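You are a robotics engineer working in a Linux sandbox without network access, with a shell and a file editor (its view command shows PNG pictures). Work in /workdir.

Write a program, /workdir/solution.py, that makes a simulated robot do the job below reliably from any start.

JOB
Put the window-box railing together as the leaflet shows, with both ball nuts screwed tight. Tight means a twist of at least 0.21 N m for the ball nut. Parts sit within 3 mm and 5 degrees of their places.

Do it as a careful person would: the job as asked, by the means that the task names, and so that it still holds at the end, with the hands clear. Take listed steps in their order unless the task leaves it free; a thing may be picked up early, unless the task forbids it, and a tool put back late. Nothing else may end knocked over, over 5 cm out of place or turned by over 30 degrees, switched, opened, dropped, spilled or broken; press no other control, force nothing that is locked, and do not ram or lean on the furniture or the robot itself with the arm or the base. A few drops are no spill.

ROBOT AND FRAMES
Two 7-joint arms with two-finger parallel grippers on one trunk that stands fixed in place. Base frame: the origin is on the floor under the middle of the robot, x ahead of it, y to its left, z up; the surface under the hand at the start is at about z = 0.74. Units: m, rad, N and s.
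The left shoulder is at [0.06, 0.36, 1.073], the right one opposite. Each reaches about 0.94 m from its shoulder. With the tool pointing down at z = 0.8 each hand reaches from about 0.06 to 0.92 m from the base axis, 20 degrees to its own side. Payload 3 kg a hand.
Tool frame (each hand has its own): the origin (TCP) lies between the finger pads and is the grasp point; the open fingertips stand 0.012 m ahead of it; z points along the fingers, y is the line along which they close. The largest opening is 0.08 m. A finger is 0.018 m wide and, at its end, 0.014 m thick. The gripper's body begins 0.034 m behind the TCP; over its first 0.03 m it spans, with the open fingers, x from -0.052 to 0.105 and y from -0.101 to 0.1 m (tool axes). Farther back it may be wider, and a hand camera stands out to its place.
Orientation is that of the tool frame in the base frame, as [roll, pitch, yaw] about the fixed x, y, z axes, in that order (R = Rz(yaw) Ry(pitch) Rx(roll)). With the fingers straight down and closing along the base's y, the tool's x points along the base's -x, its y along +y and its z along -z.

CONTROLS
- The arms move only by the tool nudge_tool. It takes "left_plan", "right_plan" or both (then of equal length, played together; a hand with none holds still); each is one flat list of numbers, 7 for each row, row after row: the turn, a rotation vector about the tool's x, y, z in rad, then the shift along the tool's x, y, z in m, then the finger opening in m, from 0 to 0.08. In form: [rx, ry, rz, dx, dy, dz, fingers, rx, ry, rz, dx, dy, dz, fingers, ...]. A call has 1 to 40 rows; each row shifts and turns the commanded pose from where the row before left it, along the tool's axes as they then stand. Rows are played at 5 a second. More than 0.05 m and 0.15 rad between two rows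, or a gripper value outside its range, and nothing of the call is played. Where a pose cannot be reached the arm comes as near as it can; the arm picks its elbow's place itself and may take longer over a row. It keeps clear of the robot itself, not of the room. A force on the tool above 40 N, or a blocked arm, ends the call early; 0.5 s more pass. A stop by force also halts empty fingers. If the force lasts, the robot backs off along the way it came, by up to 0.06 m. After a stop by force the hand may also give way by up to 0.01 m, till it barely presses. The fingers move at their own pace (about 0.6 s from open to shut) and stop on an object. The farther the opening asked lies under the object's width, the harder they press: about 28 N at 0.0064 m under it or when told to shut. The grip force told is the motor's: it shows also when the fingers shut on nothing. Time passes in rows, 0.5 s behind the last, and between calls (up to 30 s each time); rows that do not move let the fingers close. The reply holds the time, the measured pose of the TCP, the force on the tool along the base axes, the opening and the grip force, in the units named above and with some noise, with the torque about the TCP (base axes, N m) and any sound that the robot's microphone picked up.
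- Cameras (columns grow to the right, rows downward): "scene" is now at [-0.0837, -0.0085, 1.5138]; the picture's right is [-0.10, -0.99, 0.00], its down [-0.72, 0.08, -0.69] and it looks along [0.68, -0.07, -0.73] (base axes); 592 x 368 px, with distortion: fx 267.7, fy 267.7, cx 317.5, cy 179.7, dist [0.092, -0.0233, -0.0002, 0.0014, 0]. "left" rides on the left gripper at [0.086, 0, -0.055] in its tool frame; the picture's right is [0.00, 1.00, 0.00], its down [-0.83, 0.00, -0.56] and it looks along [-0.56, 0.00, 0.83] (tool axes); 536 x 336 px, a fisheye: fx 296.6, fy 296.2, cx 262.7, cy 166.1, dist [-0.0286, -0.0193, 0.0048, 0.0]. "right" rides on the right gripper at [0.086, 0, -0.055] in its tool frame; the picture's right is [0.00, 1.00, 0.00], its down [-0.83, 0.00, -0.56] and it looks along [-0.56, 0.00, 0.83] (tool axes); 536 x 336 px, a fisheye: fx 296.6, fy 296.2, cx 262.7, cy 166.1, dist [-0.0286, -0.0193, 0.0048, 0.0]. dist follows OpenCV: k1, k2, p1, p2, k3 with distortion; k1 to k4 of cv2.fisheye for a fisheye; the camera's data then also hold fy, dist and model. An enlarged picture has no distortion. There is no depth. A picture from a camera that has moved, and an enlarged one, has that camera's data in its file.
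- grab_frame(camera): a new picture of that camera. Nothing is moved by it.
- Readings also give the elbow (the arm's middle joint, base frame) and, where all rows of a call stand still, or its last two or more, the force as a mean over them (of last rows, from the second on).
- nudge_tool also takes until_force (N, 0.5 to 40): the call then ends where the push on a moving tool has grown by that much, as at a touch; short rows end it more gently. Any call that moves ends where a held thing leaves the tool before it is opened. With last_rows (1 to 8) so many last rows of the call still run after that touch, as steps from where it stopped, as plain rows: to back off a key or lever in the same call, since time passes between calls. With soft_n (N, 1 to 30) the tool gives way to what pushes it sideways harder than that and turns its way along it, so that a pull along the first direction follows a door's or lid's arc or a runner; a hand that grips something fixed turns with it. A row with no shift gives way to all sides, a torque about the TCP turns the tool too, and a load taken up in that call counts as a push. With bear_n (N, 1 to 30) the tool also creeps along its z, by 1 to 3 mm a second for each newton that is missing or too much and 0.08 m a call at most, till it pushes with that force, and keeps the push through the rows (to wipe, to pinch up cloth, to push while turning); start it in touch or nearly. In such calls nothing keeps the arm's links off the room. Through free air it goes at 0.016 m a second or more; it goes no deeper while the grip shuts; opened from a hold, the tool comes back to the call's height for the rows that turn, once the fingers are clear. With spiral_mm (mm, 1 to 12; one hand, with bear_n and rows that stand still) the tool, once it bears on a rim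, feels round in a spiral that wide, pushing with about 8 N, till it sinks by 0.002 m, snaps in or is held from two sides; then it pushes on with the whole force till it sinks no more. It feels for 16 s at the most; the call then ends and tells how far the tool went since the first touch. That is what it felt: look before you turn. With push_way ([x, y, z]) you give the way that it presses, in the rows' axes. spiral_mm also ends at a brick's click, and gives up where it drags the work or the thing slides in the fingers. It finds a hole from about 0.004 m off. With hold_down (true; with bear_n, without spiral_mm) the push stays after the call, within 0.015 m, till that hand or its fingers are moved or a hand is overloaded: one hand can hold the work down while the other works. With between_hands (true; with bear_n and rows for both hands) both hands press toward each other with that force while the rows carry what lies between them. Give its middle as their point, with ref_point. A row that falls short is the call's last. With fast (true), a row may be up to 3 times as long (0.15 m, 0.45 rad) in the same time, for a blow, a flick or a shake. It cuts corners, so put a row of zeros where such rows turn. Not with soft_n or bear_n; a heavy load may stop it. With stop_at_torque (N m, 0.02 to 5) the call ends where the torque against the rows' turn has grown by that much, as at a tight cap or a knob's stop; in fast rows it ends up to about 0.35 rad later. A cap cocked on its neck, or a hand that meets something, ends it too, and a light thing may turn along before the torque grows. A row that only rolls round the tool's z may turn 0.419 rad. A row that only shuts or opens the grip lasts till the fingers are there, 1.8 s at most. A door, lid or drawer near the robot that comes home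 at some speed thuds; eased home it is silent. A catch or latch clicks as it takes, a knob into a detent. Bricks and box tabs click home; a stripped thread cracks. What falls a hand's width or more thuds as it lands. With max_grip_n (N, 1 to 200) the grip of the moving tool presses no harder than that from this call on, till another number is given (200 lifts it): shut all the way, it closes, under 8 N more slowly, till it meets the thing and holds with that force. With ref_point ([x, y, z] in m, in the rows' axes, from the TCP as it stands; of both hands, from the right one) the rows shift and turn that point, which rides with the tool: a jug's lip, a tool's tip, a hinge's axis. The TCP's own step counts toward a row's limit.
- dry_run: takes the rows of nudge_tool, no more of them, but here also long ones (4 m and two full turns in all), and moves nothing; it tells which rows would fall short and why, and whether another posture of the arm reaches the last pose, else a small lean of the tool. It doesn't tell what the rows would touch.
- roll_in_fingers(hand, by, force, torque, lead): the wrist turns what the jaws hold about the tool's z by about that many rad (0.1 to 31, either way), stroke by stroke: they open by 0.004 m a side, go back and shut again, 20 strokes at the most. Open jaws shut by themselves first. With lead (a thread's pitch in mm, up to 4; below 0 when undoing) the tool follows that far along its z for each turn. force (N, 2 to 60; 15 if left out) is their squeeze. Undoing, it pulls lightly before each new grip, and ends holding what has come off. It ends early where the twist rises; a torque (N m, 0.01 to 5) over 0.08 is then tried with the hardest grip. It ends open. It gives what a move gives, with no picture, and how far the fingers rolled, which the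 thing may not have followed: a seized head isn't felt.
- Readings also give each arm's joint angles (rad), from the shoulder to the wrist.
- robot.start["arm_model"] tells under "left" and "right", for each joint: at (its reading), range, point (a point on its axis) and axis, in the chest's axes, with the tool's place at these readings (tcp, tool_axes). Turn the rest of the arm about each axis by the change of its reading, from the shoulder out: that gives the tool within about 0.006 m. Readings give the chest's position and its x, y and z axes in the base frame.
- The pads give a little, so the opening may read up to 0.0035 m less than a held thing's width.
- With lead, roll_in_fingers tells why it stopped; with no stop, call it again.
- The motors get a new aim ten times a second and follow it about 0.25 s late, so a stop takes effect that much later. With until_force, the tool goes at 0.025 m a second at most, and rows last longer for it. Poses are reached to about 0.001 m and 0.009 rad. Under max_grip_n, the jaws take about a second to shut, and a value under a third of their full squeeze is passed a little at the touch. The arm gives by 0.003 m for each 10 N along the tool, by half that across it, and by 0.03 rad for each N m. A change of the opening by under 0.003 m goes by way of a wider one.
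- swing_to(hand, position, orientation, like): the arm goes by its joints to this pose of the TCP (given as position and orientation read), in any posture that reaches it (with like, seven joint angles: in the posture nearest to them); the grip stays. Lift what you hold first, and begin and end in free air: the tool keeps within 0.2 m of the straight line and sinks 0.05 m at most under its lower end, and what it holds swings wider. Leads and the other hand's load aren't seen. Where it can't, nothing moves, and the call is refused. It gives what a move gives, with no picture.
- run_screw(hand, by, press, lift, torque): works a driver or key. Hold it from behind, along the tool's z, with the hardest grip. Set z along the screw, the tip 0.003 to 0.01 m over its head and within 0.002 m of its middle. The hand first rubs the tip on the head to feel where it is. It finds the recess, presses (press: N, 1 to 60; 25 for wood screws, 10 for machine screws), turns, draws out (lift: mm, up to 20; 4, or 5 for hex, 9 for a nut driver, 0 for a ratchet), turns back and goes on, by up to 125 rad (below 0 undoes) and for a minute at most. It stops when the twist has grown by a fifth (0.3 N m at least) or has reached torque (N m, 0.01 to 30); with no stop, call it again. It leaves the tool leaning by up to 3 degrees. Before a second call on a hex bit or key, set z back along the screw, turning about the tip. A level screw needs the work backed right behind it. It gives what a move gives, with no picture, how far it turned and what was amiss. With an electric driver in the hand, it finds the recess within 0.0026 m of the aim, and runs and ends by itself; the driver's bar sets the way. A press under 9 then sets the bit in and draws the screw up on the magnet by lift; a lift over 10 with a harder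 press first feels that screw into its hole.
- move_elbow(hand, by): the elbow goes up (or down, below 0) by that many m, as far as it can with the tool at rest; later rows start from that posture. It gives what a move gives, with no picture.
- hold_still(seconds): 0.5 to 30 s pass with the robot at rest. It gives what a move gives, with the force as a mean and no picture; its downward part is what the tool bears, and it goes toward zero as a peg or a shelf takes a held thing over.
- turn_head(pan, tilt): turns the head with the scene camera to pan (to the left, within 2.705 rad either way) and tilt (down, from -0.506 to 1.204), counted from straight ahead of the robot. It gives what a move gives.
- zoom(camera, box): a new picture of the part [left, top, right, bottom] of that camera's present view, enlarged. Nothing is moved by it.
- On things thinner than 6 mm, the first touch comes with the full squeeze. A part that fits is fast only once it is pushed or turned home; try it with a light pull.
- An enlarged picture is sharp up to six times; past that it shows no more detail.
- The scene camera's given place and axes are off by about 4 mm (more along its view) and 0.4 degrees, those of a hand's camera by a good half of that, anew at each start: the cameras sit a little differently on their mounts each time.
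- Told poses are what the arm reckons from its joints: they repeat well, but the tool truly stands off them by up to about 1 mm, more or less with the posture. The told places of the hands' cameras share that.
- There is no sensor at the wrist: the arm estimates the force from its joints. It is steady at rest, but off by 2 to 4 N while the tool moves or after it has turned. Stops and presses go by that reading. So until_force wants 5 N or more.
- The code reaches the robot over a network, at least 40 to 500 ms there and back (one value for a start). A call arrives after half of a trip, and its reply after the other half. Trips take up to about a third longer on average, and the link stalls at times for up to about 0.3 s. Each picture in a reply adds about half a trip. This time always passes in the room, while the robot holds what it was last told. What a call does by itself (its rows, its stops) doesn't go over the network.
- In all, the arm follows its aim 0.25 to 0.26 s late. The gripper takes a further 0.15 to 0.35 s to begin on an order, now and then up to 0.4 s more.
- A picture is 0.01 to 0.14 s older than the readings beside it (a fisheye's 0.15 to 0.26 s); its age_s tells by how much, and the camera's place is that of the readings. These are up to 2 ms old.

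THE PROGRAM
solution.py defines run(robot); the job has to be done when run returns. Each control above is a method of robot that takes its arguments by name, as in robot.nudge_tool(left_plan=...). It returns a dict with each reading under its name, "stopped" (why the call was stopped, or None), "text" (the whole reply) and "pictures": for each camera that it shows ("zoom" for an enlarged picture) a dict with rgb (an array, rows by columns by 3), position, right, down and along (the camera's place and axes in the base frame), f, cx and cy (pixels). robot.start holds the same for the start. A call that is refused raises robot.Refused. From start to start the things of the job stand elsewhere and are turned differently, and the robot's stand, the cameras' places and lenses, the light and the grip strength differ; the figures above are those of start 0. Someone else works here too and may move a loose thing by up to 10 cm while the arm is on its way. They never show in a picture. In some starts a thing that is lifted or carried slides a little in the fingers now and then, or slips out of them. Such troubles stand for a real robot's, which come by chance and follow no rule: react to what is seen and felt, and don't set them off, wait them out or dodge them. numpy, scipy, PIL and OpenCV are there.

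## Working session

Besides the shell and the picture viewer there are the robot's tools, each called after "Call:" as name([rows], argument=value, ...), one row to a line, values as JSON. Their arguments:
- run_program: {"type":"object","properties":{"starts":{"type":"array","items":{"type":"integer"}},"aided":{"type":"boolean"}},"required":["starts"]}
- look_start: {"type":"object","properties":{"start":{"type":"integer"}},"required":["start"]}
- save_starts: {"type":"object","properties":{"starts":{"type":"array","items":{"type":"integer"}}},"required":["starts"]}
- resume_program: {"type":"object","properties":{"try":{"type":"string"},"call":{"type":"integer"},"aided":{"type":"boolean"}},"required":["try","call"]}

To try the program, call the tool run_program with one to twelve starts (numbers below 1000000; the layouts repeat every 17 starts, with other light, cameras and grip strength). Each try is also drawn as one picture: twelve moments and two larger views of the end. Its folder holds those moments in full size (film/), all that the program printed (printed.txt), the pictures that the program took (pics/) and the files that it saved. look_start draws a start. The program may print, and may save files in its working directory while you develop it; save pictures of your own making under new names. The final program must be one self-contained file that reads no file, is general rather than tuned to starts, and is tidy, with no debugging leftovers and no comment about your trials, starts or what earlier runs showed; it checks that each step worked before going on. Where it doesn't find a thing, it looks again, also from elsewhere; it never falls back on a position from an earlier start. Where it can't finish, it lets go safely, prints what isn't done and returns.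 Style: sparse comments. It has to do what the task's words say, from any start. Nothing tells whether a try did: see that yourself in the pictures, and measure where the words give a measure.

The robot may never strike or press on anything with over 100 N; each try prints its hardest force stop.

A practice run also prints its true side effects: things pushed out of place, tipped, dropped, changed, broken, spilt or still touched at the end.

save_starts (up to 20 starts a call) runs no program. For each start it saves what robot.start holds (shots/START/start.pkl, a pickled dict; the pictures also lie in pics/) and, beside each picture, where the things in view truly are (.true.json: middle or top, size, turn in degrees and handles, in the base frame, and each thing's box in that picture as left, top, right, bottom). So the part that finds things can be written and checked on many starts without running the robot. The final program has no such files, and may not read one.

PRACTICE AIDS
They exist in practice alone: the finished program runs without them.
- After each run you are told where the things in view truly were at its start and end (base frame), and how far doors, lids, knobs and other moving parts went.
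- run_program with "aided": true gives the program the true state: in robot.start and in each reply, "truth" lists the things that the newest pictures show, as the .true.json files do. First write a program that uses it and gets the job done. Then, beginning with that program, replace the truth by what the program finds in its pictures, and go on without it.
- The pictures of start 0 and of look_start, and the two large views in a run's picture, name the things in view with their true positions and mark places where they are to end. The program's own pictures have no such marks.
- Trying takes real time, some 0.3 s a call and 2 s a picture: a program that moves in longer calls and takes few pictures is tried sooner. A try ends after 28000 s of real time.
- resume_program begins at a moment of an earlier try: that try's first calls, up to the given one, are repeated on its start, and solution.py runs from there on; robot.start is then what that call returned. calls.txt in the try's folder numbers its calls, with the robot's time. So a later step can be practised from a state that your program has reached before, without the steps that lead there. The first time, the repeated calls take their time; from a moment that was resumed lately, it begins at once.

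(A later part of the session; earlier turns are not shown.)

```bash
cd /workdir && sed -n 516,600p src/f_job.py; cat src/e_plan.py
```

```text
    def advance(self, kind, y):
        """Makes one move towards having a part of the kind at the place y."""
        parts = [part for part in self.loose if part.kind == kind]
        if not parts:
            raise Trouble(f'a {kind} is not to be found', near=self.base.middle)
        if kind == 'picket' and y == HOLES[0] and self.clear_the_way():
            return
        puts = ways_to_fit(self.arms, kind, self.place(kind, y, 'entry'), cloud([t for t in self.things() if t not in parts]))
        best = []
        for part in parts:
            best = self.easiest(fitting_moves(puts, part), self.obstacles(part), best[0].cost if best else np.inf) or best
        if best:
            self.fit(best[0], y)
        elif not self.make_reachable(parts, lambda there: easiest(fitting_moves(puts, there), self.obstacles(), 1.5)):
            raise Trouble(f'no {kind} can be reached', near=parts[0].middle)

    def free_hands(self):
        for arm in self.arms:
            if arm.held:
                self.put_back(arm)
            if arm.opening < 0.005:
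                arm.set_fingers(0.05, max_grip_n=200)

    def recover(self, trouble):
        """Forgets what may have been moved, and looks for it."""
        self.free_hands()
        near, kind = trouble.near, trouble.part and trouble.part.kind
        if near is None:
            self.find_base_again()
            near = self.base.middle
        self.loose = [part for part in self.loose if part is not trouble.part and not part.kind == kind == 'picket'
                      and norm((part.middle - near)[:2]) > 0.06]
        self.look_round(near)

    def complete(self, kind, y):
        trouble, met = None, []
        for _ in range(PATIENCE):
            if (kind, y) in self.fitted:
                return
            try:
                if trouble:
                    self.recover(trouble)
                trouble = None
                self.advance(kind, y)
            except Trouble as latest:
                trouble = latest
                met.append(str(trouble))
                if met.count(met[-1]) > 5:
                    break
        raise trouble or Trouble(f'a {kind} does not get to its place')

    def assemble(self):
        self.survey()
        for kind in KIT:
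            for y in KIT[kind].places:
                self.complete(kind, y)

    def finish(self):
        self.free_hands()
        for arm in self.arms:
            self.park(arm)


def run(robot):
    job = Job(robot)
    for stage in (job.assemble, job.finish):
        try:
            stage()
        except (Trouble, robot.Refused) as trouble:
            print('Stopped:', trouble)
    undone = [kind for kind in KIT for y in KIT[kind].places if (kind, y) not in job.fitted]
    notes = [f'{undone.count(kind)} x {kind} not fitted' for kind in KIT if kind in undone] + job.doubts
    print('Not done: ' + '; '.join(notes) if notes else 'The railing is assembled.')


# ---------------------------------------------------------------- planning

PALM = np.array([[(-0.021, -0.102, -0.1), (0.021, 0.102, -0.034)], [(-0.032, -0.09, -0.1), (0.032, 0.09, -0.07)],
                 [(-0.053, -0.018, -0.09), (-0.02, 0.018, -0.046)], [(0.02, -0.015, -0.095), (0.094, 0.015, -0.049)],
                 [(0.02, -0.015, -0.085), (0.106, 0.015, -0.06)], [(-0.048, 0, -0.15), (0.03, 0.092, -0.1)],
                 [(-0.01, -0.102, -0.125), (0.01, 0, -0.1)]])
PALM_CORNERS = np.array([corner for box in PALM for corner in itertools.product(*box.T)])
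TIPS = np.array([(-0.009, 0, 0.012), (0.009, 0, 0.012)])
LEANS = [0, 0.15, -0.15, 0.3, -0.3, 0.42, -0.42, 0.55, -0.55, -0.7, -0.85]
SLANT, PADS, MOST_DROP = -1.2, 0.007, 0.06

# source and goal are the part's poses as the grasp sees them; grasp is the tool's pose in that frame.
Move = namedtuple('Move', 'cost arm grasp goal part source opening', defaults=(None, None, None))


def hand_boxes(opening, load=None):
    """Boxes round the hand, its fingers and what it holds, in the tool's frame."""
    w = opening / 2
    finger = np.array([[(-0.009, w, -0.007), (0.009, w + 0.0145, 0.012)],
                       [(-0.01, w + 0.005, -0.02), (0.01, w + 0.021, -0.007)],
                       [(-0.0105, w + 0.005, -0.036), (0.0105, w + 0.027, -0.02)]])
    boxes = [PALM, finger, np.sort(finger * (1, -1, 1), axis=1)]
    if load is not None:
        for piece in np.array_split(load[np.argsort(load[:, np.argmax(np.ptp(load, axis=0))])], 4):
            boxes.append([[piece.min(0), piece.max(0)]])
    return np.concatenate(boxes)


def box_gap(P, boxes):
    return norm(np.maximum(0, np.maximum(boxes[:, 0] - P[:, None], P[:, None] - boxes[:, 1])), axis=2).min(initial=1)


def cloud(things):
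    return np.vstack([np.zeros((0, 3))] + [apply(thing.pose, thing.shape.dots) for thing in things])


def gap(arm, q, boxes, dots):
    """The arm's least distance from the dots and the table at the joint angles q, exact up to 0.04 m."""
    T, capsules = arm.links(q)
    P = apply(inv(T), dots)
    P = P[((P > boxes.min((0, 1)) - 0.04) & (P < boxes.max((0, 1)) + 0.04)).all(1)]
    least = min(box_gap(P, boxes), apply(T, PALM_CORNERS)[:, 2].min() - TABLE - 0.002)
    for a, b, radius in capsules:
        P = dots[dots[:, 2] > min(a[2], b[2]) - radius - 0.05] - a
        along = np.clip(P @ (b - a) / ((b - a) @ (b - a)), 0, 1)
        least = min(least, norm(P - along[:, None] * (b - a), axis=1).min(initial=1) - radius - 0.01,
                    min(a[2], b[2]) - radius - TABLE)
    return least


def path_gap(arm, postures, boxes, dots, enough=0.0):
    """The least gap on the way through the postures, or the first one found under enough."""
    least = 1
    for a, b in zip(postures, postures[1:]):
        length = norm(arm.forward(a)[0][:3, 3] - arm.forward(b)[0][:3, 3]) + 0.15 * np.abs(a - b).max()
        for t in np.linspace(0, 1, int(length / 0.025) + 2):
            least = min(least, gap(arm, a + t * (b - a), boxes, dots))
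            if least < enough:
                return least
    return least


def postures_for(arm, poses, near=None):
    """Joint angles for the poses, if one leads smoothly to the next."""
    postures = [near]
    for T in poses:
        q = arm.solve(T, postures[-1])
        if q is None or (postures[-1] is not None and np.abs(q - postures[-1]).max() > 2):
            return None
        postures.append(q)
    return postures[1:]


def path_cost(arm, poses, boxes, dots):
    """What speaks against taking the hand through the poses; infinite where it can't be done."""
    postures = postures_for(arm, poses)
    least = path_gap(arm, postures, boxes, dots, 0.0028) if postures else 0
    if least < 0.0028:
        return np.inf
    q, across = postures[0], -arm.side * poses[0][1, 3]
    return (40 * max(0, 0.014 - least) + 0.03 * (q[6] - arm.limits[6].mean()) ** 2 + 1.5 * max(0, 0.95 - q[3])
            + max(0, across - 0.1))


def raised(grasp, rests):
    """The grasp drawn up till the fingertips clear the table in each of the part's rests."""
    for rest in rests:
        grasp = shifted(grasp, rest[2, :3] * max(0, TABLE + 0.002 - apply(rest @ grasp, TIPS)[:, 2].min()))
    return grasp


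def grasp_for(kind, lean, side=1, rests=(upright(0, 0),)):
    """A grasp that closes along the part's x."""
    return raised(hand_pose(Z * KIT[kind].hold, side * np.pi / 2, lean) @ frame(-Z * 0.004), rests)


def variants(kind, T):
    return [T @ frame(rot=Z * 2 * np.pi * k / KIT[kind].turns) for k in range(KIT[kind].turns)]


def overlook(T):
    """The tool pose T drawn back along the fingers till the hand is above the work."""
    return T @ frame(Z * max((1.0 - T[2, 3]) * T[2, 2] ** 2, 0.09) / T[2, 2])


def slanted(grasp, share=1.0):
    """The grasp turned about the pads towards a slant at which the hand can pass down beside a post."""
    turn = share * (SLANT - np.arctan2(grasp[1, 2], -grasp[2, 2]))
    return frame(Z * PADS, X * turn) @ frame(-Z * PADS) @ grasp


def lift_for(move):
    if move.goal is None:
        return PICKET_LENGTH + 0.02
    return 0.05 if move.part.kind == 'picket' and not move.part.fallen else 0.015


def by_cost(moves):
    return sorted((move for move in moves if move.cost < np.inf), key=lambda move: move.cost)


def fittings(arm, kind, entry, grasp, dots):
    """Ways to put a part on, given its pose at the entry. A view across the railing is the best."""
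    kit, moves = KIT[kind], []
    for T in variants(kind, entry):
        deep = shifted(T, -Z * kit.depth)
        poses = [deep @ grasp, shifted(T, Z * 0.025) @ grasp]
        if 'collar' in kind:
            if T[0, 1] > 0.5:
                continue
            low = shifted(T, Z * (kit.seat + MOST_DROP - kit.entry))
            poses = [low @ slanted(grasp)] + [deep @ slanted(grasp, share) for share in (1, 0.5)] + poses
        cost = path_cost(arm, poses, hand_boxes(kit.width + 0.01), dots)
        moves.append(Move(cost + 0.15 * abs(T[1, 1]), arm, grasp, T))
    return by_cost(moves)


def ways_to_fit(arms, kind, entry, dots):
    """The easiest of them for each arm and lean. The rail and the nuts want an upright hand."""
    return [move._replace(cost=move.cost + 1.5 * abs(lean) + 0.1 * arm.parked)
            for arm in arms for lean in (LEANS[:1] if kind in ('rail', 'ball nut') else LEANS[:-1])
            for move in fittings(arm, kind, entry, grasp_for(kind, lean), dots)[:1]]


def fitting_moves(puts, part):
    """Moves that take a part straight to its place. A fallen picket is taken by its point, to hang upright."""
    if not part.fallen:
        return [move._replace(part=part, source=source, opening=KIT[part.kind].width)
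                for move in puts for source in variants(part.kind, part.pose)]
    arms = {move.arm for move in puts if part.kind == 'picket'}
    return [Move(1.5 * abs(lean) + 0.1 * arm.parked, arm, grasp_for('picket', lean - side * part.tilt, side, [part.pose]),
                 None, part, part.pose, KIT['picket'].width) for arm in arms for side in (1, -1) for lean in LEANS[:5]]


def shifting_moves(arms, part):
    """Moves that leave a part as it rests, with the goal at the origin. The closing fingers may turn it or push it aside."""
    kit, corners, moves = KIT[part.kind], part.corners, []
    rest = resting(part.kind, min(kit.rests, key=lambda tilt: abs(tilt - part.tilt)))
    middle = part.middle if part.fallen else apply(part.pose, Z * kit.hold)
    length = np.ptp(part.shape.corners[:, 2]) * part.fallen
    for turn, along, aside in itertools.product(np.arange(24) * np.pi / 12, {0, 0.2, -0.2}, (0, 0.017, -0.017)):
        yaw, skew = yaw_of(part.pose) + np.pi / 2 + turn, wrap(turn, np.pi / 2)
        point, across = middle + along * length * part.pose[:3, 2], hand_pose(middle, yaw)[:3, 1]
        width = 2 * np.abs((corners - point) @ across - aside).max()
        if width <= OPEN - 0.01 and (length or not along):
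            source = shifted(part.spun(skew), across * ((point - middle) @ across + aside))
            for lean in LEANS[:1] if part.kind == 'rail' else LEANS:
                grasp = inv(source) @ hand_pose(point + across * aside, yaw, lean) @ frame(-Z * 0.004)
                grasp = raised(grasp, (source, shifted(rest, Z * TABLE)))
                cost = 1.5 * abs(lean) + 3 * abs(along) + 55 * min(abs(width - kit.width), 0.01) + 10 * max(0, width - kit.width)
                moves += [Move(cost + 0.1 * arm.parked, arm, grasp, rest, part, source, width) for arm in arms]
    return moves


def righting_moves(arms, part):
    """Moves that tip a fallen part towards upright, with the goal at the origin."""
    rest, moves = resting(part.kind, max(KIT[part.kind].rights, part.tilt - 1.5)), []
    sources = [T for T in variants(part.kind, part.pose) if abs(T[2, 0]) < 0.2 and T[2, 1] > -0.2]
    for arm, source, side, lean in itertools.product(arms, sources, (1, -1), LEANS):
        grasp = grasp_for(part.kind, lean - side * part.tilt, side, (source, shifted(rest, Z * TABLE)))
        drop = max(0, 0.006 - apply(rest @ grasp, PALM_CORNERS)[:, 2].min())
        if drop < 0.008:
            moves.append(Move(abs(lean) + 30 * drop + 0.1 * arm.parked, arm, grasp, shifted(rest, Z * drop), part, source,
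                              KIT[part.kind].width))
    return moves


def easiest(moves, dots, limit=np.inf, slack=0.0):
    """The moves whose picks can be made at a cost within the slack of the best, with the fingers' opening."""
    found = []
    for move in by_cost(moves):
        T = move.source @ move.grasp
        if move.cost < limit and postures_for(move.arm, [T, shifted(T, Z * lift_for(move))]):
            for spare, penalty in ((0.02, 0), (0.01, 0.1)):
                opening = min(move.opening + spare, OPEN)
                cost = path_cost(move.arm, [T, overlook(T)], hand_boxes(opening), dots)
                if move.cost + cost + penalty < limit:
                    found.append(move._replace(cost=move.cost + cost + penalty, opening=opening))
                    limit = min(limit, found[-1].cost + slack)
                    if cost < 0.3:
                        break
    return [move for move in by_cost(found) if move.cost <= limit]


def set_down_cost(move, goal, dots):
    T = goal @ move.grasp
    return path_cost(move.arm, [shifted(T, Z * 0.04), T, T @ frame(-Z * 0.055)],
                     hand_boxes(move.opening - 0.008), dots)


def way_up(arm, T, q, height, boxes, dots):
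    """A pose with the hand at the height, straight away from T through free air, and its joint angles."""
    if height <= T[2, 3]:
        return T, q
    inward = (arm.points[0] - T[:3, 3]) * (1, 1, 0)
    inward /= norm(inward)
    enough = min(0.004, gap(arm, q, boxes, dots) - 0.001)
    for way in (Z, T[:3, 2] / T[2, 2], Z + 0.3 * inward, Z + 0.6 * inward, Z + inward):
        poses = [shifted(T, way * t * (height - T[2, 3])) for t in (0.5, 1)]
        postures = postures_for(arm, poses, q)
        if postures and path_gap(arm, [q] + postures, boxes, dots, enough) >= enough:
            return poses[1], postures[1]
    return None


# A route is a list of tool poses, gone to in a straight line, and of postures, swung to by the joints.

def high_route(arm, T, q, boxes, dots):
    """Rises as far as needed, swings over and comes down to T."""
    for room, height in itertools.product((0.025, 0.008), (0, 1.0, 1.04, 1.08, 1.13, 1.18, 1.23, 1.28)):
        start = way_up(arm, arm.pose, arm.joints, height, boxes, dots)
        end = way_up(arm, T, q, height, boxes, dots)
        if start and end and path_gap(arm, [start[1], end[1]], boxes, dots, room) >= room:
            return [start[0]] * (start[0] is not arm.pose) + [end[1]] + [T] * (end[0] is not T)
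    return None


def low_route(arm, T, q, boxes, dots, table):
    """Keeps a load low, and rises near T and far from the table's edges, so that a fall would do little harm."""
    here, there = arm.pose[:3, 3], T[:3, 3]
    lowest = min(apply(arm.pose, list(itertools.product(*box.T)))[:, 2].min() for box in boxes)
    inland = cv2.distanceTransform(table.astype(np.uint8), cv2.DIST_L2, 3) * CELL
    spots = [here, there] + [there + r * np.array([np.cos(a), np.sin(a), 0])
                             for r in (0.09, 0.12, 0.16, 0.22) for a in np.arange(12) * np.pi / 6]

    def cost(spot):
        cell = np.clip((spot[:2] - CORNER) / CELL, 0, np.array(CELLS) - 1).astype(int)
        return norm((spot - there)[:2]) + 0.2 * norm((spot - here)[:2]) + 2 * max(0, 0.16 - inland[tuple(cell)])

    starts = [way_up(arm, arm.pose, arm.joints, here[2] + TABLE + height - lowest, boxes, dots) for height in (0.075, 0.11)]
    for spot, (start, first) in itertools.product(sorted(spots, key=cost), filter(None, starts)):
        low, high = (frame((*spot[:2], z), T[:3, :3]) for z in (start[2, 3], max(start[2, 3], there[2])))
        postures = postures_for(arm, [high, low], q)
        if postures and path_gap(arm, [first, *postures[::-1], q], boxes, dots, 0.014) >= 0.014:
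            if all(arm.forward(q)[0][2, 3] > start[2, 3] - 0.025 for q in np.linspace(first, postures[1], 7)):
                steps = [(start, arm.pose, start), (postures[1], start, low), (high, low, high), (T, high, T)]
                return [step for step, a, b in steps if not np.allclose(a, b, atol=0.002)]
    return None


def retreat(arm, boxes, dots):
    """A pose a little farther up, on the way that leaves the hand the most room."""
    inward = (arm.points[0] - arm.pose[:3, 3]) * (1, 1, 0)
    ways = [Z, Z - arm.pose[:3, 2], Z + inward / norm(inward), 0.3 * Z - arm.pose[:3, 2]]
    ways = [0.1 * way / norm(way) for way in ways]
    return shifted(arm.pose, max(ways, key=lambda way: min(
        0.02, *(box_gap(apply(inv(shifted(arm.pose, t * way)), dots), boxes) for t in (0.1, 0.25, 0.5, 0.75, 1)))))
```

```bash
cd /workdir && cat src/a_geom.py src/b_parts.py src/d_arm.py
```

```text
"""Assembles the window-box railing: post collars, pickets, picket collars, top rail, ball nuts, finials."""
import itertools
from collections import namedtuple

import cv2
import numpy as np
from scipy.spatial import ConvexHull
from scipy.spatial.transform import Rotation

TABLE = 0.74
X, Y, Z = np.eye(3)
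norm = np.linalg.norm


# ---------------------------------------------------------------- poses (4 x 4 matrices)

def frame(p=(0, 0, 0), rot=(0, 0, 0)):
    T = np.eye(4)
    T[:3, :3] = cv2.Rodrigues(np.array(rot, float))[0] if np.ndim(rot) == 1 else rot
    T[:3, 3] = p
    return T


def inv(T):
    return frame(-T[:3, :3].T @ T[:3, 3], T[:3, :3].T)


def apply(T, P):
    return np.asarray(P) @ T[:3, :3].T + T[:3, 3]


def rotvec(R):
    return Rotation.from_matrix(R[:3, :3]).as_rotvec()


def upright(x, y, yaw=0.0, z=TABLE):
    return frame((x, y, z), Z * yaw)


def shifted(T, d):
    return frame(d) @ T


def yaw_of(T):
    return np.arctan2(T[1, 0], T[0, 0])


def wrap(a, period=2 * np.pi):
    return (a + period / 2) % period - period / 2


def between(A, B, t):
    return frame(A[:3, 3] + t * (B[:3, 3] - A[:3, 3]), A[:3, :3] @ frame(rot=t * rotvec(inv(A) @ B))[:3, :3])


# ---------------------------------------------------------------- shapes

def square(half, z, corner=0.0, at=(0, 0)):
    a, b = np.broadcast_to(half, 2)
    if corner:
        quarter = [(a, b - corner), (a - corner, b), (corner - a, b), (-a, b - corner)]
    else:
        quarter = [(a, b), (-a, b)]
    return [(at[0] + s * x, at[1] + s * y, z) for s in (1, -1) for x, y in quarter]


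def circle(r, z, at=(0, 0), n=24):
    return [(at[0] + r * np.cos(t), at[1] + r * np.sin(t), z) for t in np.arange(n) * 2 * np.pi / n]


def turned(profile, at=(0, 0)):
    return sum((circle(r, z, at) for r, z in profile), [])


def bar(half, z0, z1, corner=0.0, at=(0, 0)):
    return square(half, z0, corner, at) + square(half, z1, corner, at)


class Shape:
    """Convex solids, whose outlines show in a picture, and closed lines on their faces."""

    def __init__(self, solids, marks=(), spacing=0.006):
        self.planes, ends, faces, dots, count = [], [], [], [], 0
        for points in solids:
            hull = ConvexHull(points)
            for corners in hull.points[hull.simplices]:
                n = int(2 * norm(np.ptp(corners, axis=0)) / spacing) + 1
                i, j = np.triu_indices(n + 1)
                dots.append(np.c_[i, j - i, n - j] @ corners / n)
            self.planes.append(np.unique(hull.equations.round(7), axis=0))
            for i, neighbours in enumerate(hull.neighbors):
                for j in neighbours:
                    if j > i and hull.equations[i, :3] @ hull.equations[j, :3] < 0.99995:
                        ends.append(count + np.intersect1d(hull.simplices[i], hull.simplices[j]))
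                        faces.append(hull.equations[[i, j]])
            count += len(points)
        for points in marks:
            for i in range(len(points)):
                ends.append([count + i, count + (i + 1) % len(points)])
                faces.append([[0, 0, 0, 1], [0, 0, 0, -1]])
            count += len(points)
        self.solids = [np.array(s) for s in solids]
        self.corners = np.vstack(list(solids) + list(marks))
        self.ends, self.faces = np.array(ends), np.array(faces)
        self.size = norm(np.ptp(self.corners, axis=0))
        self.bounds = np.array([[self.corners.min(0), self.corners.max(0)]])
        dots = np.vstack([self.corners] + dots)
        self.dots = dots[np.unique((dots / (spacing, spacing, spacing / 3)).round(), axis=0, return_index=True)[1]]

    def holds(self, P):
        return np.any([(P @ planes[:, :3].T + planes[:, 3]).max(-1) <= 0 for planes in self.planes], axis=0)

    def hides(self, eye, P):
        hidden = np.zeros(len(P), bool)
        ray = P - eye
        reach = 1 - 3e-4 / norm(ray, axis=1)
        for planes in self.planes:
            outside = planes[:, :3] @ eye + planes[:, 3] + 5e-5
            rate = ray @ planes[:, :3].T + 1e-12
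            t = -outside / rate
            enter, leave = np.where(rate < 0, t, 0).max(1), np.where(rate > 0, t, 9).min(1)
            hidden |= enter < np.minimum(leave, reach)
        return hidden

    def outline(self, eye, step):
        """Edge numbers, fractions along them and points of the lines that show from eye."""
        front = self.faces @ np.append(eye, 1) > 0
        edges = np.flatnonzero(front[:, 0] != front[:, 1])
        a, b = self.corners[self.ends[edges].T]
        along = np.cumsum(norm(b - a, axis=1))
        marks = np.arange(step / 2, along[-1], step)
        k = np.searchsorted(along, marks)
        t = 1 - (along[k] - marks) / norm(b - a, axis=1)[k]
        P = a[k] + t[:, None] * (b - a)[k]
        shown = ~self.hides(eye, P)
        return edges[k][shown], t[shown], P[shown]


# ---------------------------------------------------------------- the kit, each part standing on z = 0

HOLES = [0.056 * k for k in range(-2, 3)]
POSTS = [-0.175, 0.175]
TUBE_TOP, POST_TOP, STUD_TOP, HOLE_FLOOR = 0.0455, 0.1755, 0.205, 0.009
PICKET_LENGTH, RAIL_HEIGHT = 0.205, 0.014
PICKET_TOP, RAIL_TOP = HOLE_FLOOR + PICKET_LENGTH, POST_TOP + RAIL_HEIGHT
SLOTS, SLOT_FLOOR = [0.052 * k for k in range(-2, 3)], 0.006


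def collar_shape(half, wall, top, height, hole):
    return Shape([bar(half, 0, wall, 0.0014) + square(top, height, 0.0014)], [square(hole, height, 0.0004)])


def base_shape():
    solids = [[(x, y, z + 0.0255) for y in (-0.1995, 0.1995) for x, z, _ in square((0.0195, 0.02), 0, 0.0014)]]
    for y in POSTS:
        solids += [bar((0.06, 0.0198), 0, 0.0053, at=(0, y)),
                   bar(0.0125, TUBE_TOP, POST_TOP - 0.0025, 0.0012, (0, y)) + square(0.01, POST_TOP, 0.0006, (0, y)),
                   turned([(0.004, POST_TOP), (0.004, STUD_TOP - 0.001), (0.003, STUD_TOP)], (0, y))]
    return Shape(solids, [square(0.0062, TUBE_TOP, at=(0, y)) for y in HOLES])


SHAPES = {
    'base': base_shape(),
    'rack': Shape([bar((0.1325, 0.0403), 0, 0.04)]),
    'leaflet': Shape([[(x, y, z) for y in (-0.21, 0.21) for x, z in ((0, 0), (0.155, 0.257), (0.16, 0))]], spacing=0.02),
    'picket': Shape([square(0.0045, 0, 0.0003) + bar(0.006, 0.003, PICKET_LENGTH - 0.007, 0.0003)
                     + square(0.0027, PICKET_LENGTH, 0.0002)]),
    'rail': Shape([bar((0.0147, 0.195), 0, RAIL_HEIGHT - 0.001, 0.001) + square((0.0137, 0.194), RAIL_HEIGHT, 0.0005)],
                  [square(0.0067, RAIL_HEIGHT, at=(0, y)) for y in HOLES]
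                  + [circle(0.0046, RAIL_HEIGHT, (0, y)) for y in POSTS]),
    'post collar': collar_shape(0.0194, 0.0114, 0.0158, 0.0187, 0.013),
    'picket collar': collar_shape(0.013, 0.0102, 0.0095, 0.0168, 0.0065),
    'finial': Shape([bar(0.011, 0, 0.026, 0.0009) + square(0.0065, 0.03, 0.0009),
                     turned([(0.005, 0.031), (0.0102, 0.0358), (0.011, 0.0412), (0.0073, 0.05), (0.0023, 0.0555)])],
                    [square(0.011, 0.026, 0.0009)]),
    'ball nut': Shape([turned([(0.0118, 0), (0.0118, 0.008)]),
                       turned([(0.01, 0.009), (0.0159, 0.016), (0.0159, 0.0254), (0.0131, 0.0313), (0.0103, 0.0347),
                               (0.005, 0.0372)])]),
}


# places: along the base; seat: height of the part's foot when home; entry: height at which it meets the work;
# depth: how far it is pushed on from above; hold: height of the pads on the part; turns: in how many ways it fits;
# rests: the tilts at which it may lie on the table; rights: a tilt from which it falls upright.
Kind = namedtuple('Kind', 'places seat entry depth hold width turns rests rights')
LYING, FLAT = (0, np.pi / 2), (0, np.pi / 2, 2.05, np.pi)
KIT = {
    'post collar': Kind(POSTS, TUBE_TOP, STUD_TOP, 0.0425, 0.006, 0.0388, 4, FLAT, 0.6),
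    'picket': Kind(HOLES, HOLE_FLOOR, TUBE_TOP, TUBE_TOP - HOLE_FLOOR, PICKET_LENGTH - 0.019, 0.012, 4, LYING[1:], 0),
    'picket collar': Kind(HOLES, TUBE_TOP, PICKET_TOP, 0.0425, 0.006, 0.026, 4, FLAT, 0.6),
    'rail': Kind([0.0], POST_TOP, PICKET_TOP, PICKET_TOP - POST_TOP, 0.0135, 0.03, 2, (0,), 0),
    'ball nut': Kind(POSTS, RAIL_TOP, STUD_TOP, 0.008, 0.02, 0.032, 8, (0, 1.35), 0.15),
    'finial': Kind(HOLES, RAIL_TOP, PICKET_TOP, PICKET_TOP - RAIL_TOP, 0.022, 0.022, 4, LYING, 0.17),
}


class Thing:
    def __init__(self, kind, pose):
        self.kind, self.shape, self.pose = kind, SHAPES[kind], pose

    @property
    def corners(self):
        return apply(self.pose, self.shape.corners)

    @property
    def middle(self):
        return apply(self.pose, self.shape.bounds[0].mean(0))

    @property
    def tilt(self):
        return np.arccos(np.clip(self.pose[2, 2], -1, 1))

    @property
    def fallen(self):
        return self.tilt > 0.5

    def spun(self, angle):
        """The pose turned about the vertical through the middle."""
        return frame(self.middle, Z * angle) @ frame(-self.middle) @ self.pose


def resting(kind, tilt):
    """The pose of a part that is tilted about its x axis and lies centred on z = 0."""
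    thing = Thing(kind, frame(rot=X * tilt))
    return shifted(thing.pose, -np.r_[thing.middle[:2], thing.corners[:, 2].min()])


# ---------------------------------------------------------------- arms

OPEN = 0.08
ZOOM_LIMIT = 0.13


class Trouble(Exception):
    """A step did not go as planned; a part may have gone astray near some place."""

    def __init__(self, words, part=None, near=None):
        super().__init__(words)
        self.part, self.near = part, part.middle if near is None and part else near


def hand_pose(p, yaw=0.0, lean=0.0):
    """Fingers down, the camera on the robot's side at yaw 0; lean swings the fingers away from the camera."""
    return frame(p, Z * yaw) @ frame(rot=-Y * lean) @ frame(rot=Y * np.pi)


def finger_shape(width):
    solids = []
    for side in (1, -1):
        def slab(z, inner, outer, half):
            return [(x, side * (width / 2 + y), z) for x in (-half, half) for y in (inner, outer)]
        solids += [slab(0.012, 0, 0.014, 0.009) + slab(-0.007, 0, 0.016, 0.0095),
                   slab(-0.007, 0.009, 0.016, 0.0095) + slab(-0.036, 0.018, 0.027, 0.0105)]
    return Shape(solids)


class Arm:
    def __init__(self, robot, name):
        self.robot, self.name = robot, name
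        start = robot.start
        model = start['arm_model'][name]
        chest = frame(start['chest position'], np.array(start['chest axes']).T)
        self.zero, self.limits = np.array(model['at']), np.array(model['range'])
        self.points = apply(chest, model['point'])
        self.axes = np.array(model['axis']) @ chest[:3, :3].T
        self.axes /= norm(self.axes, axis=1, keepdims=True)
        self.tool = chest @ frame(model['tcp'], Rotation.from_matrix(np.array(model['tool_axes']).T).as_matrix())
        self.side = np.sign(self.points[0, 1])
        self.opening, self.rested, self.parked = OPEN, True, False
        self.held = self.grip = self.clasp = self.origin = None
        self.note(start)
        self.lens = start['pictures'][name]
        self.camera = inv(self.pose) @ View(self.lens).told
        self.mount = np.eye(4)

    def note(self, reply):
        n = self.name
        self.pose = frame(reply[n + '_position'], Rotation.from_euler('xyz', reply[n + '_orientation']).as_matrix())
        self.joints, self.width = np.array(reply[n + '_joint angles']), reply[n + '_width']
        self.force = np.array(reply[n + '_wrist_force'])
        return reply

    def forward(self, q):
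        """The tool's pose and each joint's point and axis."""
        T, points, axes = np.eye(4), [], []
        for point, axis, angle in zip(self.points, self.axes, q - self.zero):
            points.append(T[:3, :3] @ point + T[:3, 3])
            axes.append(T[:3, :3] @ axis)
            R = cv2.Rodrigues(axis * angle)[0]
            T = T @ frame(point - R @ point, R)
        return T @ self.tool, np.array(points), np.array(axes)

    def solve(self, T, near=None):
        """Joint angles for the tool pose T with the elbow up, or swung out as in near; None if there are none."""
        out = T[:3, 3] - 0.2 * T[:3, 2] - self.points[0]
        if norm(out) > 0.81:
            return None
        q = np.array([np.arctan2(out[1], out[0]) * self.axes[0, 2], 0.2, 0, 1.8, 0, 1.2, 0]) if near is None else near * 1.0
        if near is None:
            now, _, axes = self.forward(q)
            q[6] = wrap(yaw_of(T) - yaw_of(now)) * np.sign(axes[6, 2])
        free = [0, 1, 3, 4, 5, 6]
        for _ in range(25):
            now, points, axes = self.forward(q)
            miss = np.r_[T[:3, 3] - now[:3, 3], 0.3 * cv2.Rodrigues(T[:3, :3] @ now[:3, :3].T)[0].ravel()]
            if norm(miss) < 2e-4:
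                q[6] = wrap(q[6] - self.limits[6].mean()) + self.limits[6].mean()
                fits = (q > self.limits[:, 0] + 0.08) & (q < self.limits[:, 1] - 0.08)
                return q if fits.all() and q[3] > 0.68 else None
            J = np.c_[np.cross(axes, now[:3, 3] - points), 0.3 * axes].T[:, free]
            change = np.linalg.solve(J.T @ J + 1e-4 * np.eye(6), J.T @ miss)
            q[free] += change * min(1, 0.5 / np.abs(change).max())
            q[3] = max(q[3], 0.55)
        return None

    def links(self, q):
        """The tool's pose, and capsules (end, end, radius) round the forearm and wrist."""
        T, points, axes = self.forward(q)
        wrist, elbow, across, down = points[5], points[3], -self.side * axes[5], T[:3, 2]
        along = axes[4] * np.sign(axes[4] @ (wrist - elbow))
        knuckle = T[:3, 3] - 0.207 * down
        return T, [(wrist - 0.384 * along, wrist - 0.2 * along, 0.062), (elbow - 0.06 * across, elbow + 0.06 * across, 0.065),
                   (wrist - 0.2 * along + 0.05 * across, wrist + 0.085 * across, 0.05),
                   (wrist - 0.01 * across, wrist + 0.085 * across, 0.055), (wrist, knuckle, 0.052),
                   (knuckle - 0.04 * down, knuckle + 0.07 * down, 0.05)]

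    def call(self, control, **arguments):
        self.rested = control == 'hold_still'
        reply = self.note(getattr(self.robot, control)(**arguments))
        if self.held and self.width < self.clasp - 0.007:
            part, self.held = self.held, None
            raise Trouble(f'a {part.kind} slipped out of the fingers', part, self.pose[:3, 3])
        return reply

    def swing(self, q):
        """Goes by the joints to the posture q; where that is refused, in stages, or else row by row."""
        for stages in (1, 3):
            try:
                for like in np.linspace(self.joints, q, stages + 1)[1:]:
                    T = self.forward(like)[0]
                    self.call('swing_to', hand=self.name, position=T[:3, 3].tolist(), like=like.tolist(),
                              orientation=Rotation.from_matrix(T[:3, :3]).as_euler('xyz').tolist())
                return
            except self.robot.Refused:
                pass
        for like in np.linspace(self.joints, q, int(np.abs(q - self.joints).max() / 0.5) + 2)[1:]:
            self.go(self.forward(like)[0])

    def play(self, rows, **options):
        reply = None
        for i in range(0, len(rows), 40):
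            reply = self.call('nudge_tool', **{self.name + '_plan': np.ravel(rows[i:i + 40]).tolist()}, **options)
            if reply['stopped']:
                break
        return reply

    def follow(self, path, **options):
        """Goes through the poses, a row for each; gives the reason if it was stopped."""
        steps = [inv(a) @ b for a, b in zip([self.pose] + path, path)]
        return self.play([[*rotvec(s), *s[:3, 3], self.opening] for s in steps], **options)['stopped']

    def move(self, T, step=0.03, **options):
        whole = inv(self.pose) @ T
        n = max(1, int(np.ceil(max(norm(whole[:3, 3]) / step, norm(rotvec(whole)) / 0.13))))
        return self.follow([between(self.pose, T, i / n) for i in range(1, n + 1)], **options)

    def go(self, T, step=0.045):
        """A move through free air."""
        if self.move(T, step):
            raise Trouble('the arm was stopped on its way')

    def home_in(self, T, point=(0, 0, 0), within=0.0005):
        """Goes to T and corrects till the point, given in the tool's frame, is truly at its place."""
        for _ in range(5):
            stopped = self.move(T)
            if stopped or (norm((apply(self.pose, point) - apply(T, point))[:2]) < within
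                           and norm(rotvec(inv(self.pose) @ T)) < 0.012):
                return stopped

    def set_fingers(self, opening, **options):
        self.opening = opening
        self.play([[0, 0, 0, 0, 0, 0, opening]] * 2, **options)

    def eye_pose(self, point, distance, yaw=0.0, lean=0.0):
        """The tool pose from which the camera looks at point."""
        T = hand_pose((0, 0, 0), yaw, lean)
        return shifted(T, np.array(point) - apply(T @ self.camera, Z * distance))

    def look(self, points, margin=0.01):
        """An enlarged picture of the points and their surroundings."""
        if not self.rested:
            self.call('hold_still', seconds=0.5)
        q = apply(inv(self.pose @ self.camera), np.atleast_2d(points))
        pad = margin / norm(q, axis=1).min()
        radius = np.hypot(q[:, 0], q[:, 1]) + 1e-9
        angle = np.minimum(np.arctan2(radius, q[:, 2]), 1.2)
        bent = angle * np.polyval([*self.lens['dist'][::-1], 1], angle ** 2)
        uv = q[:, :2] * (bent / radius)[:, None]
        middle, half = (uv.min(0) + uv.max(0)) / 2, np.maximum(np.ptp(uv, axis=0) / 2 + pad, ZOOM_LIMIT)
        size = np.array(self.lens['rgb'].shape[1::-1])
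        low, high = ((middle + s * half) * self.lens['f'] + (self.lens['cx'], self.lens['cy']) for s in (-1, 1))
        low = np.clip(low, 0, size - 40)
        high = np.clip(high, low + 40, size)
        pic = self.robot.zoom(camera=self.name, box=[int(v) for v in (*low, *high)])['pictures']['zoom']
        view = View(pic, self.mount)
        view.tool = view.told @ inv(self.camera)
        view.hand = view.blockers = [(finger_shape(self.width), view.tool)]
        return view
```

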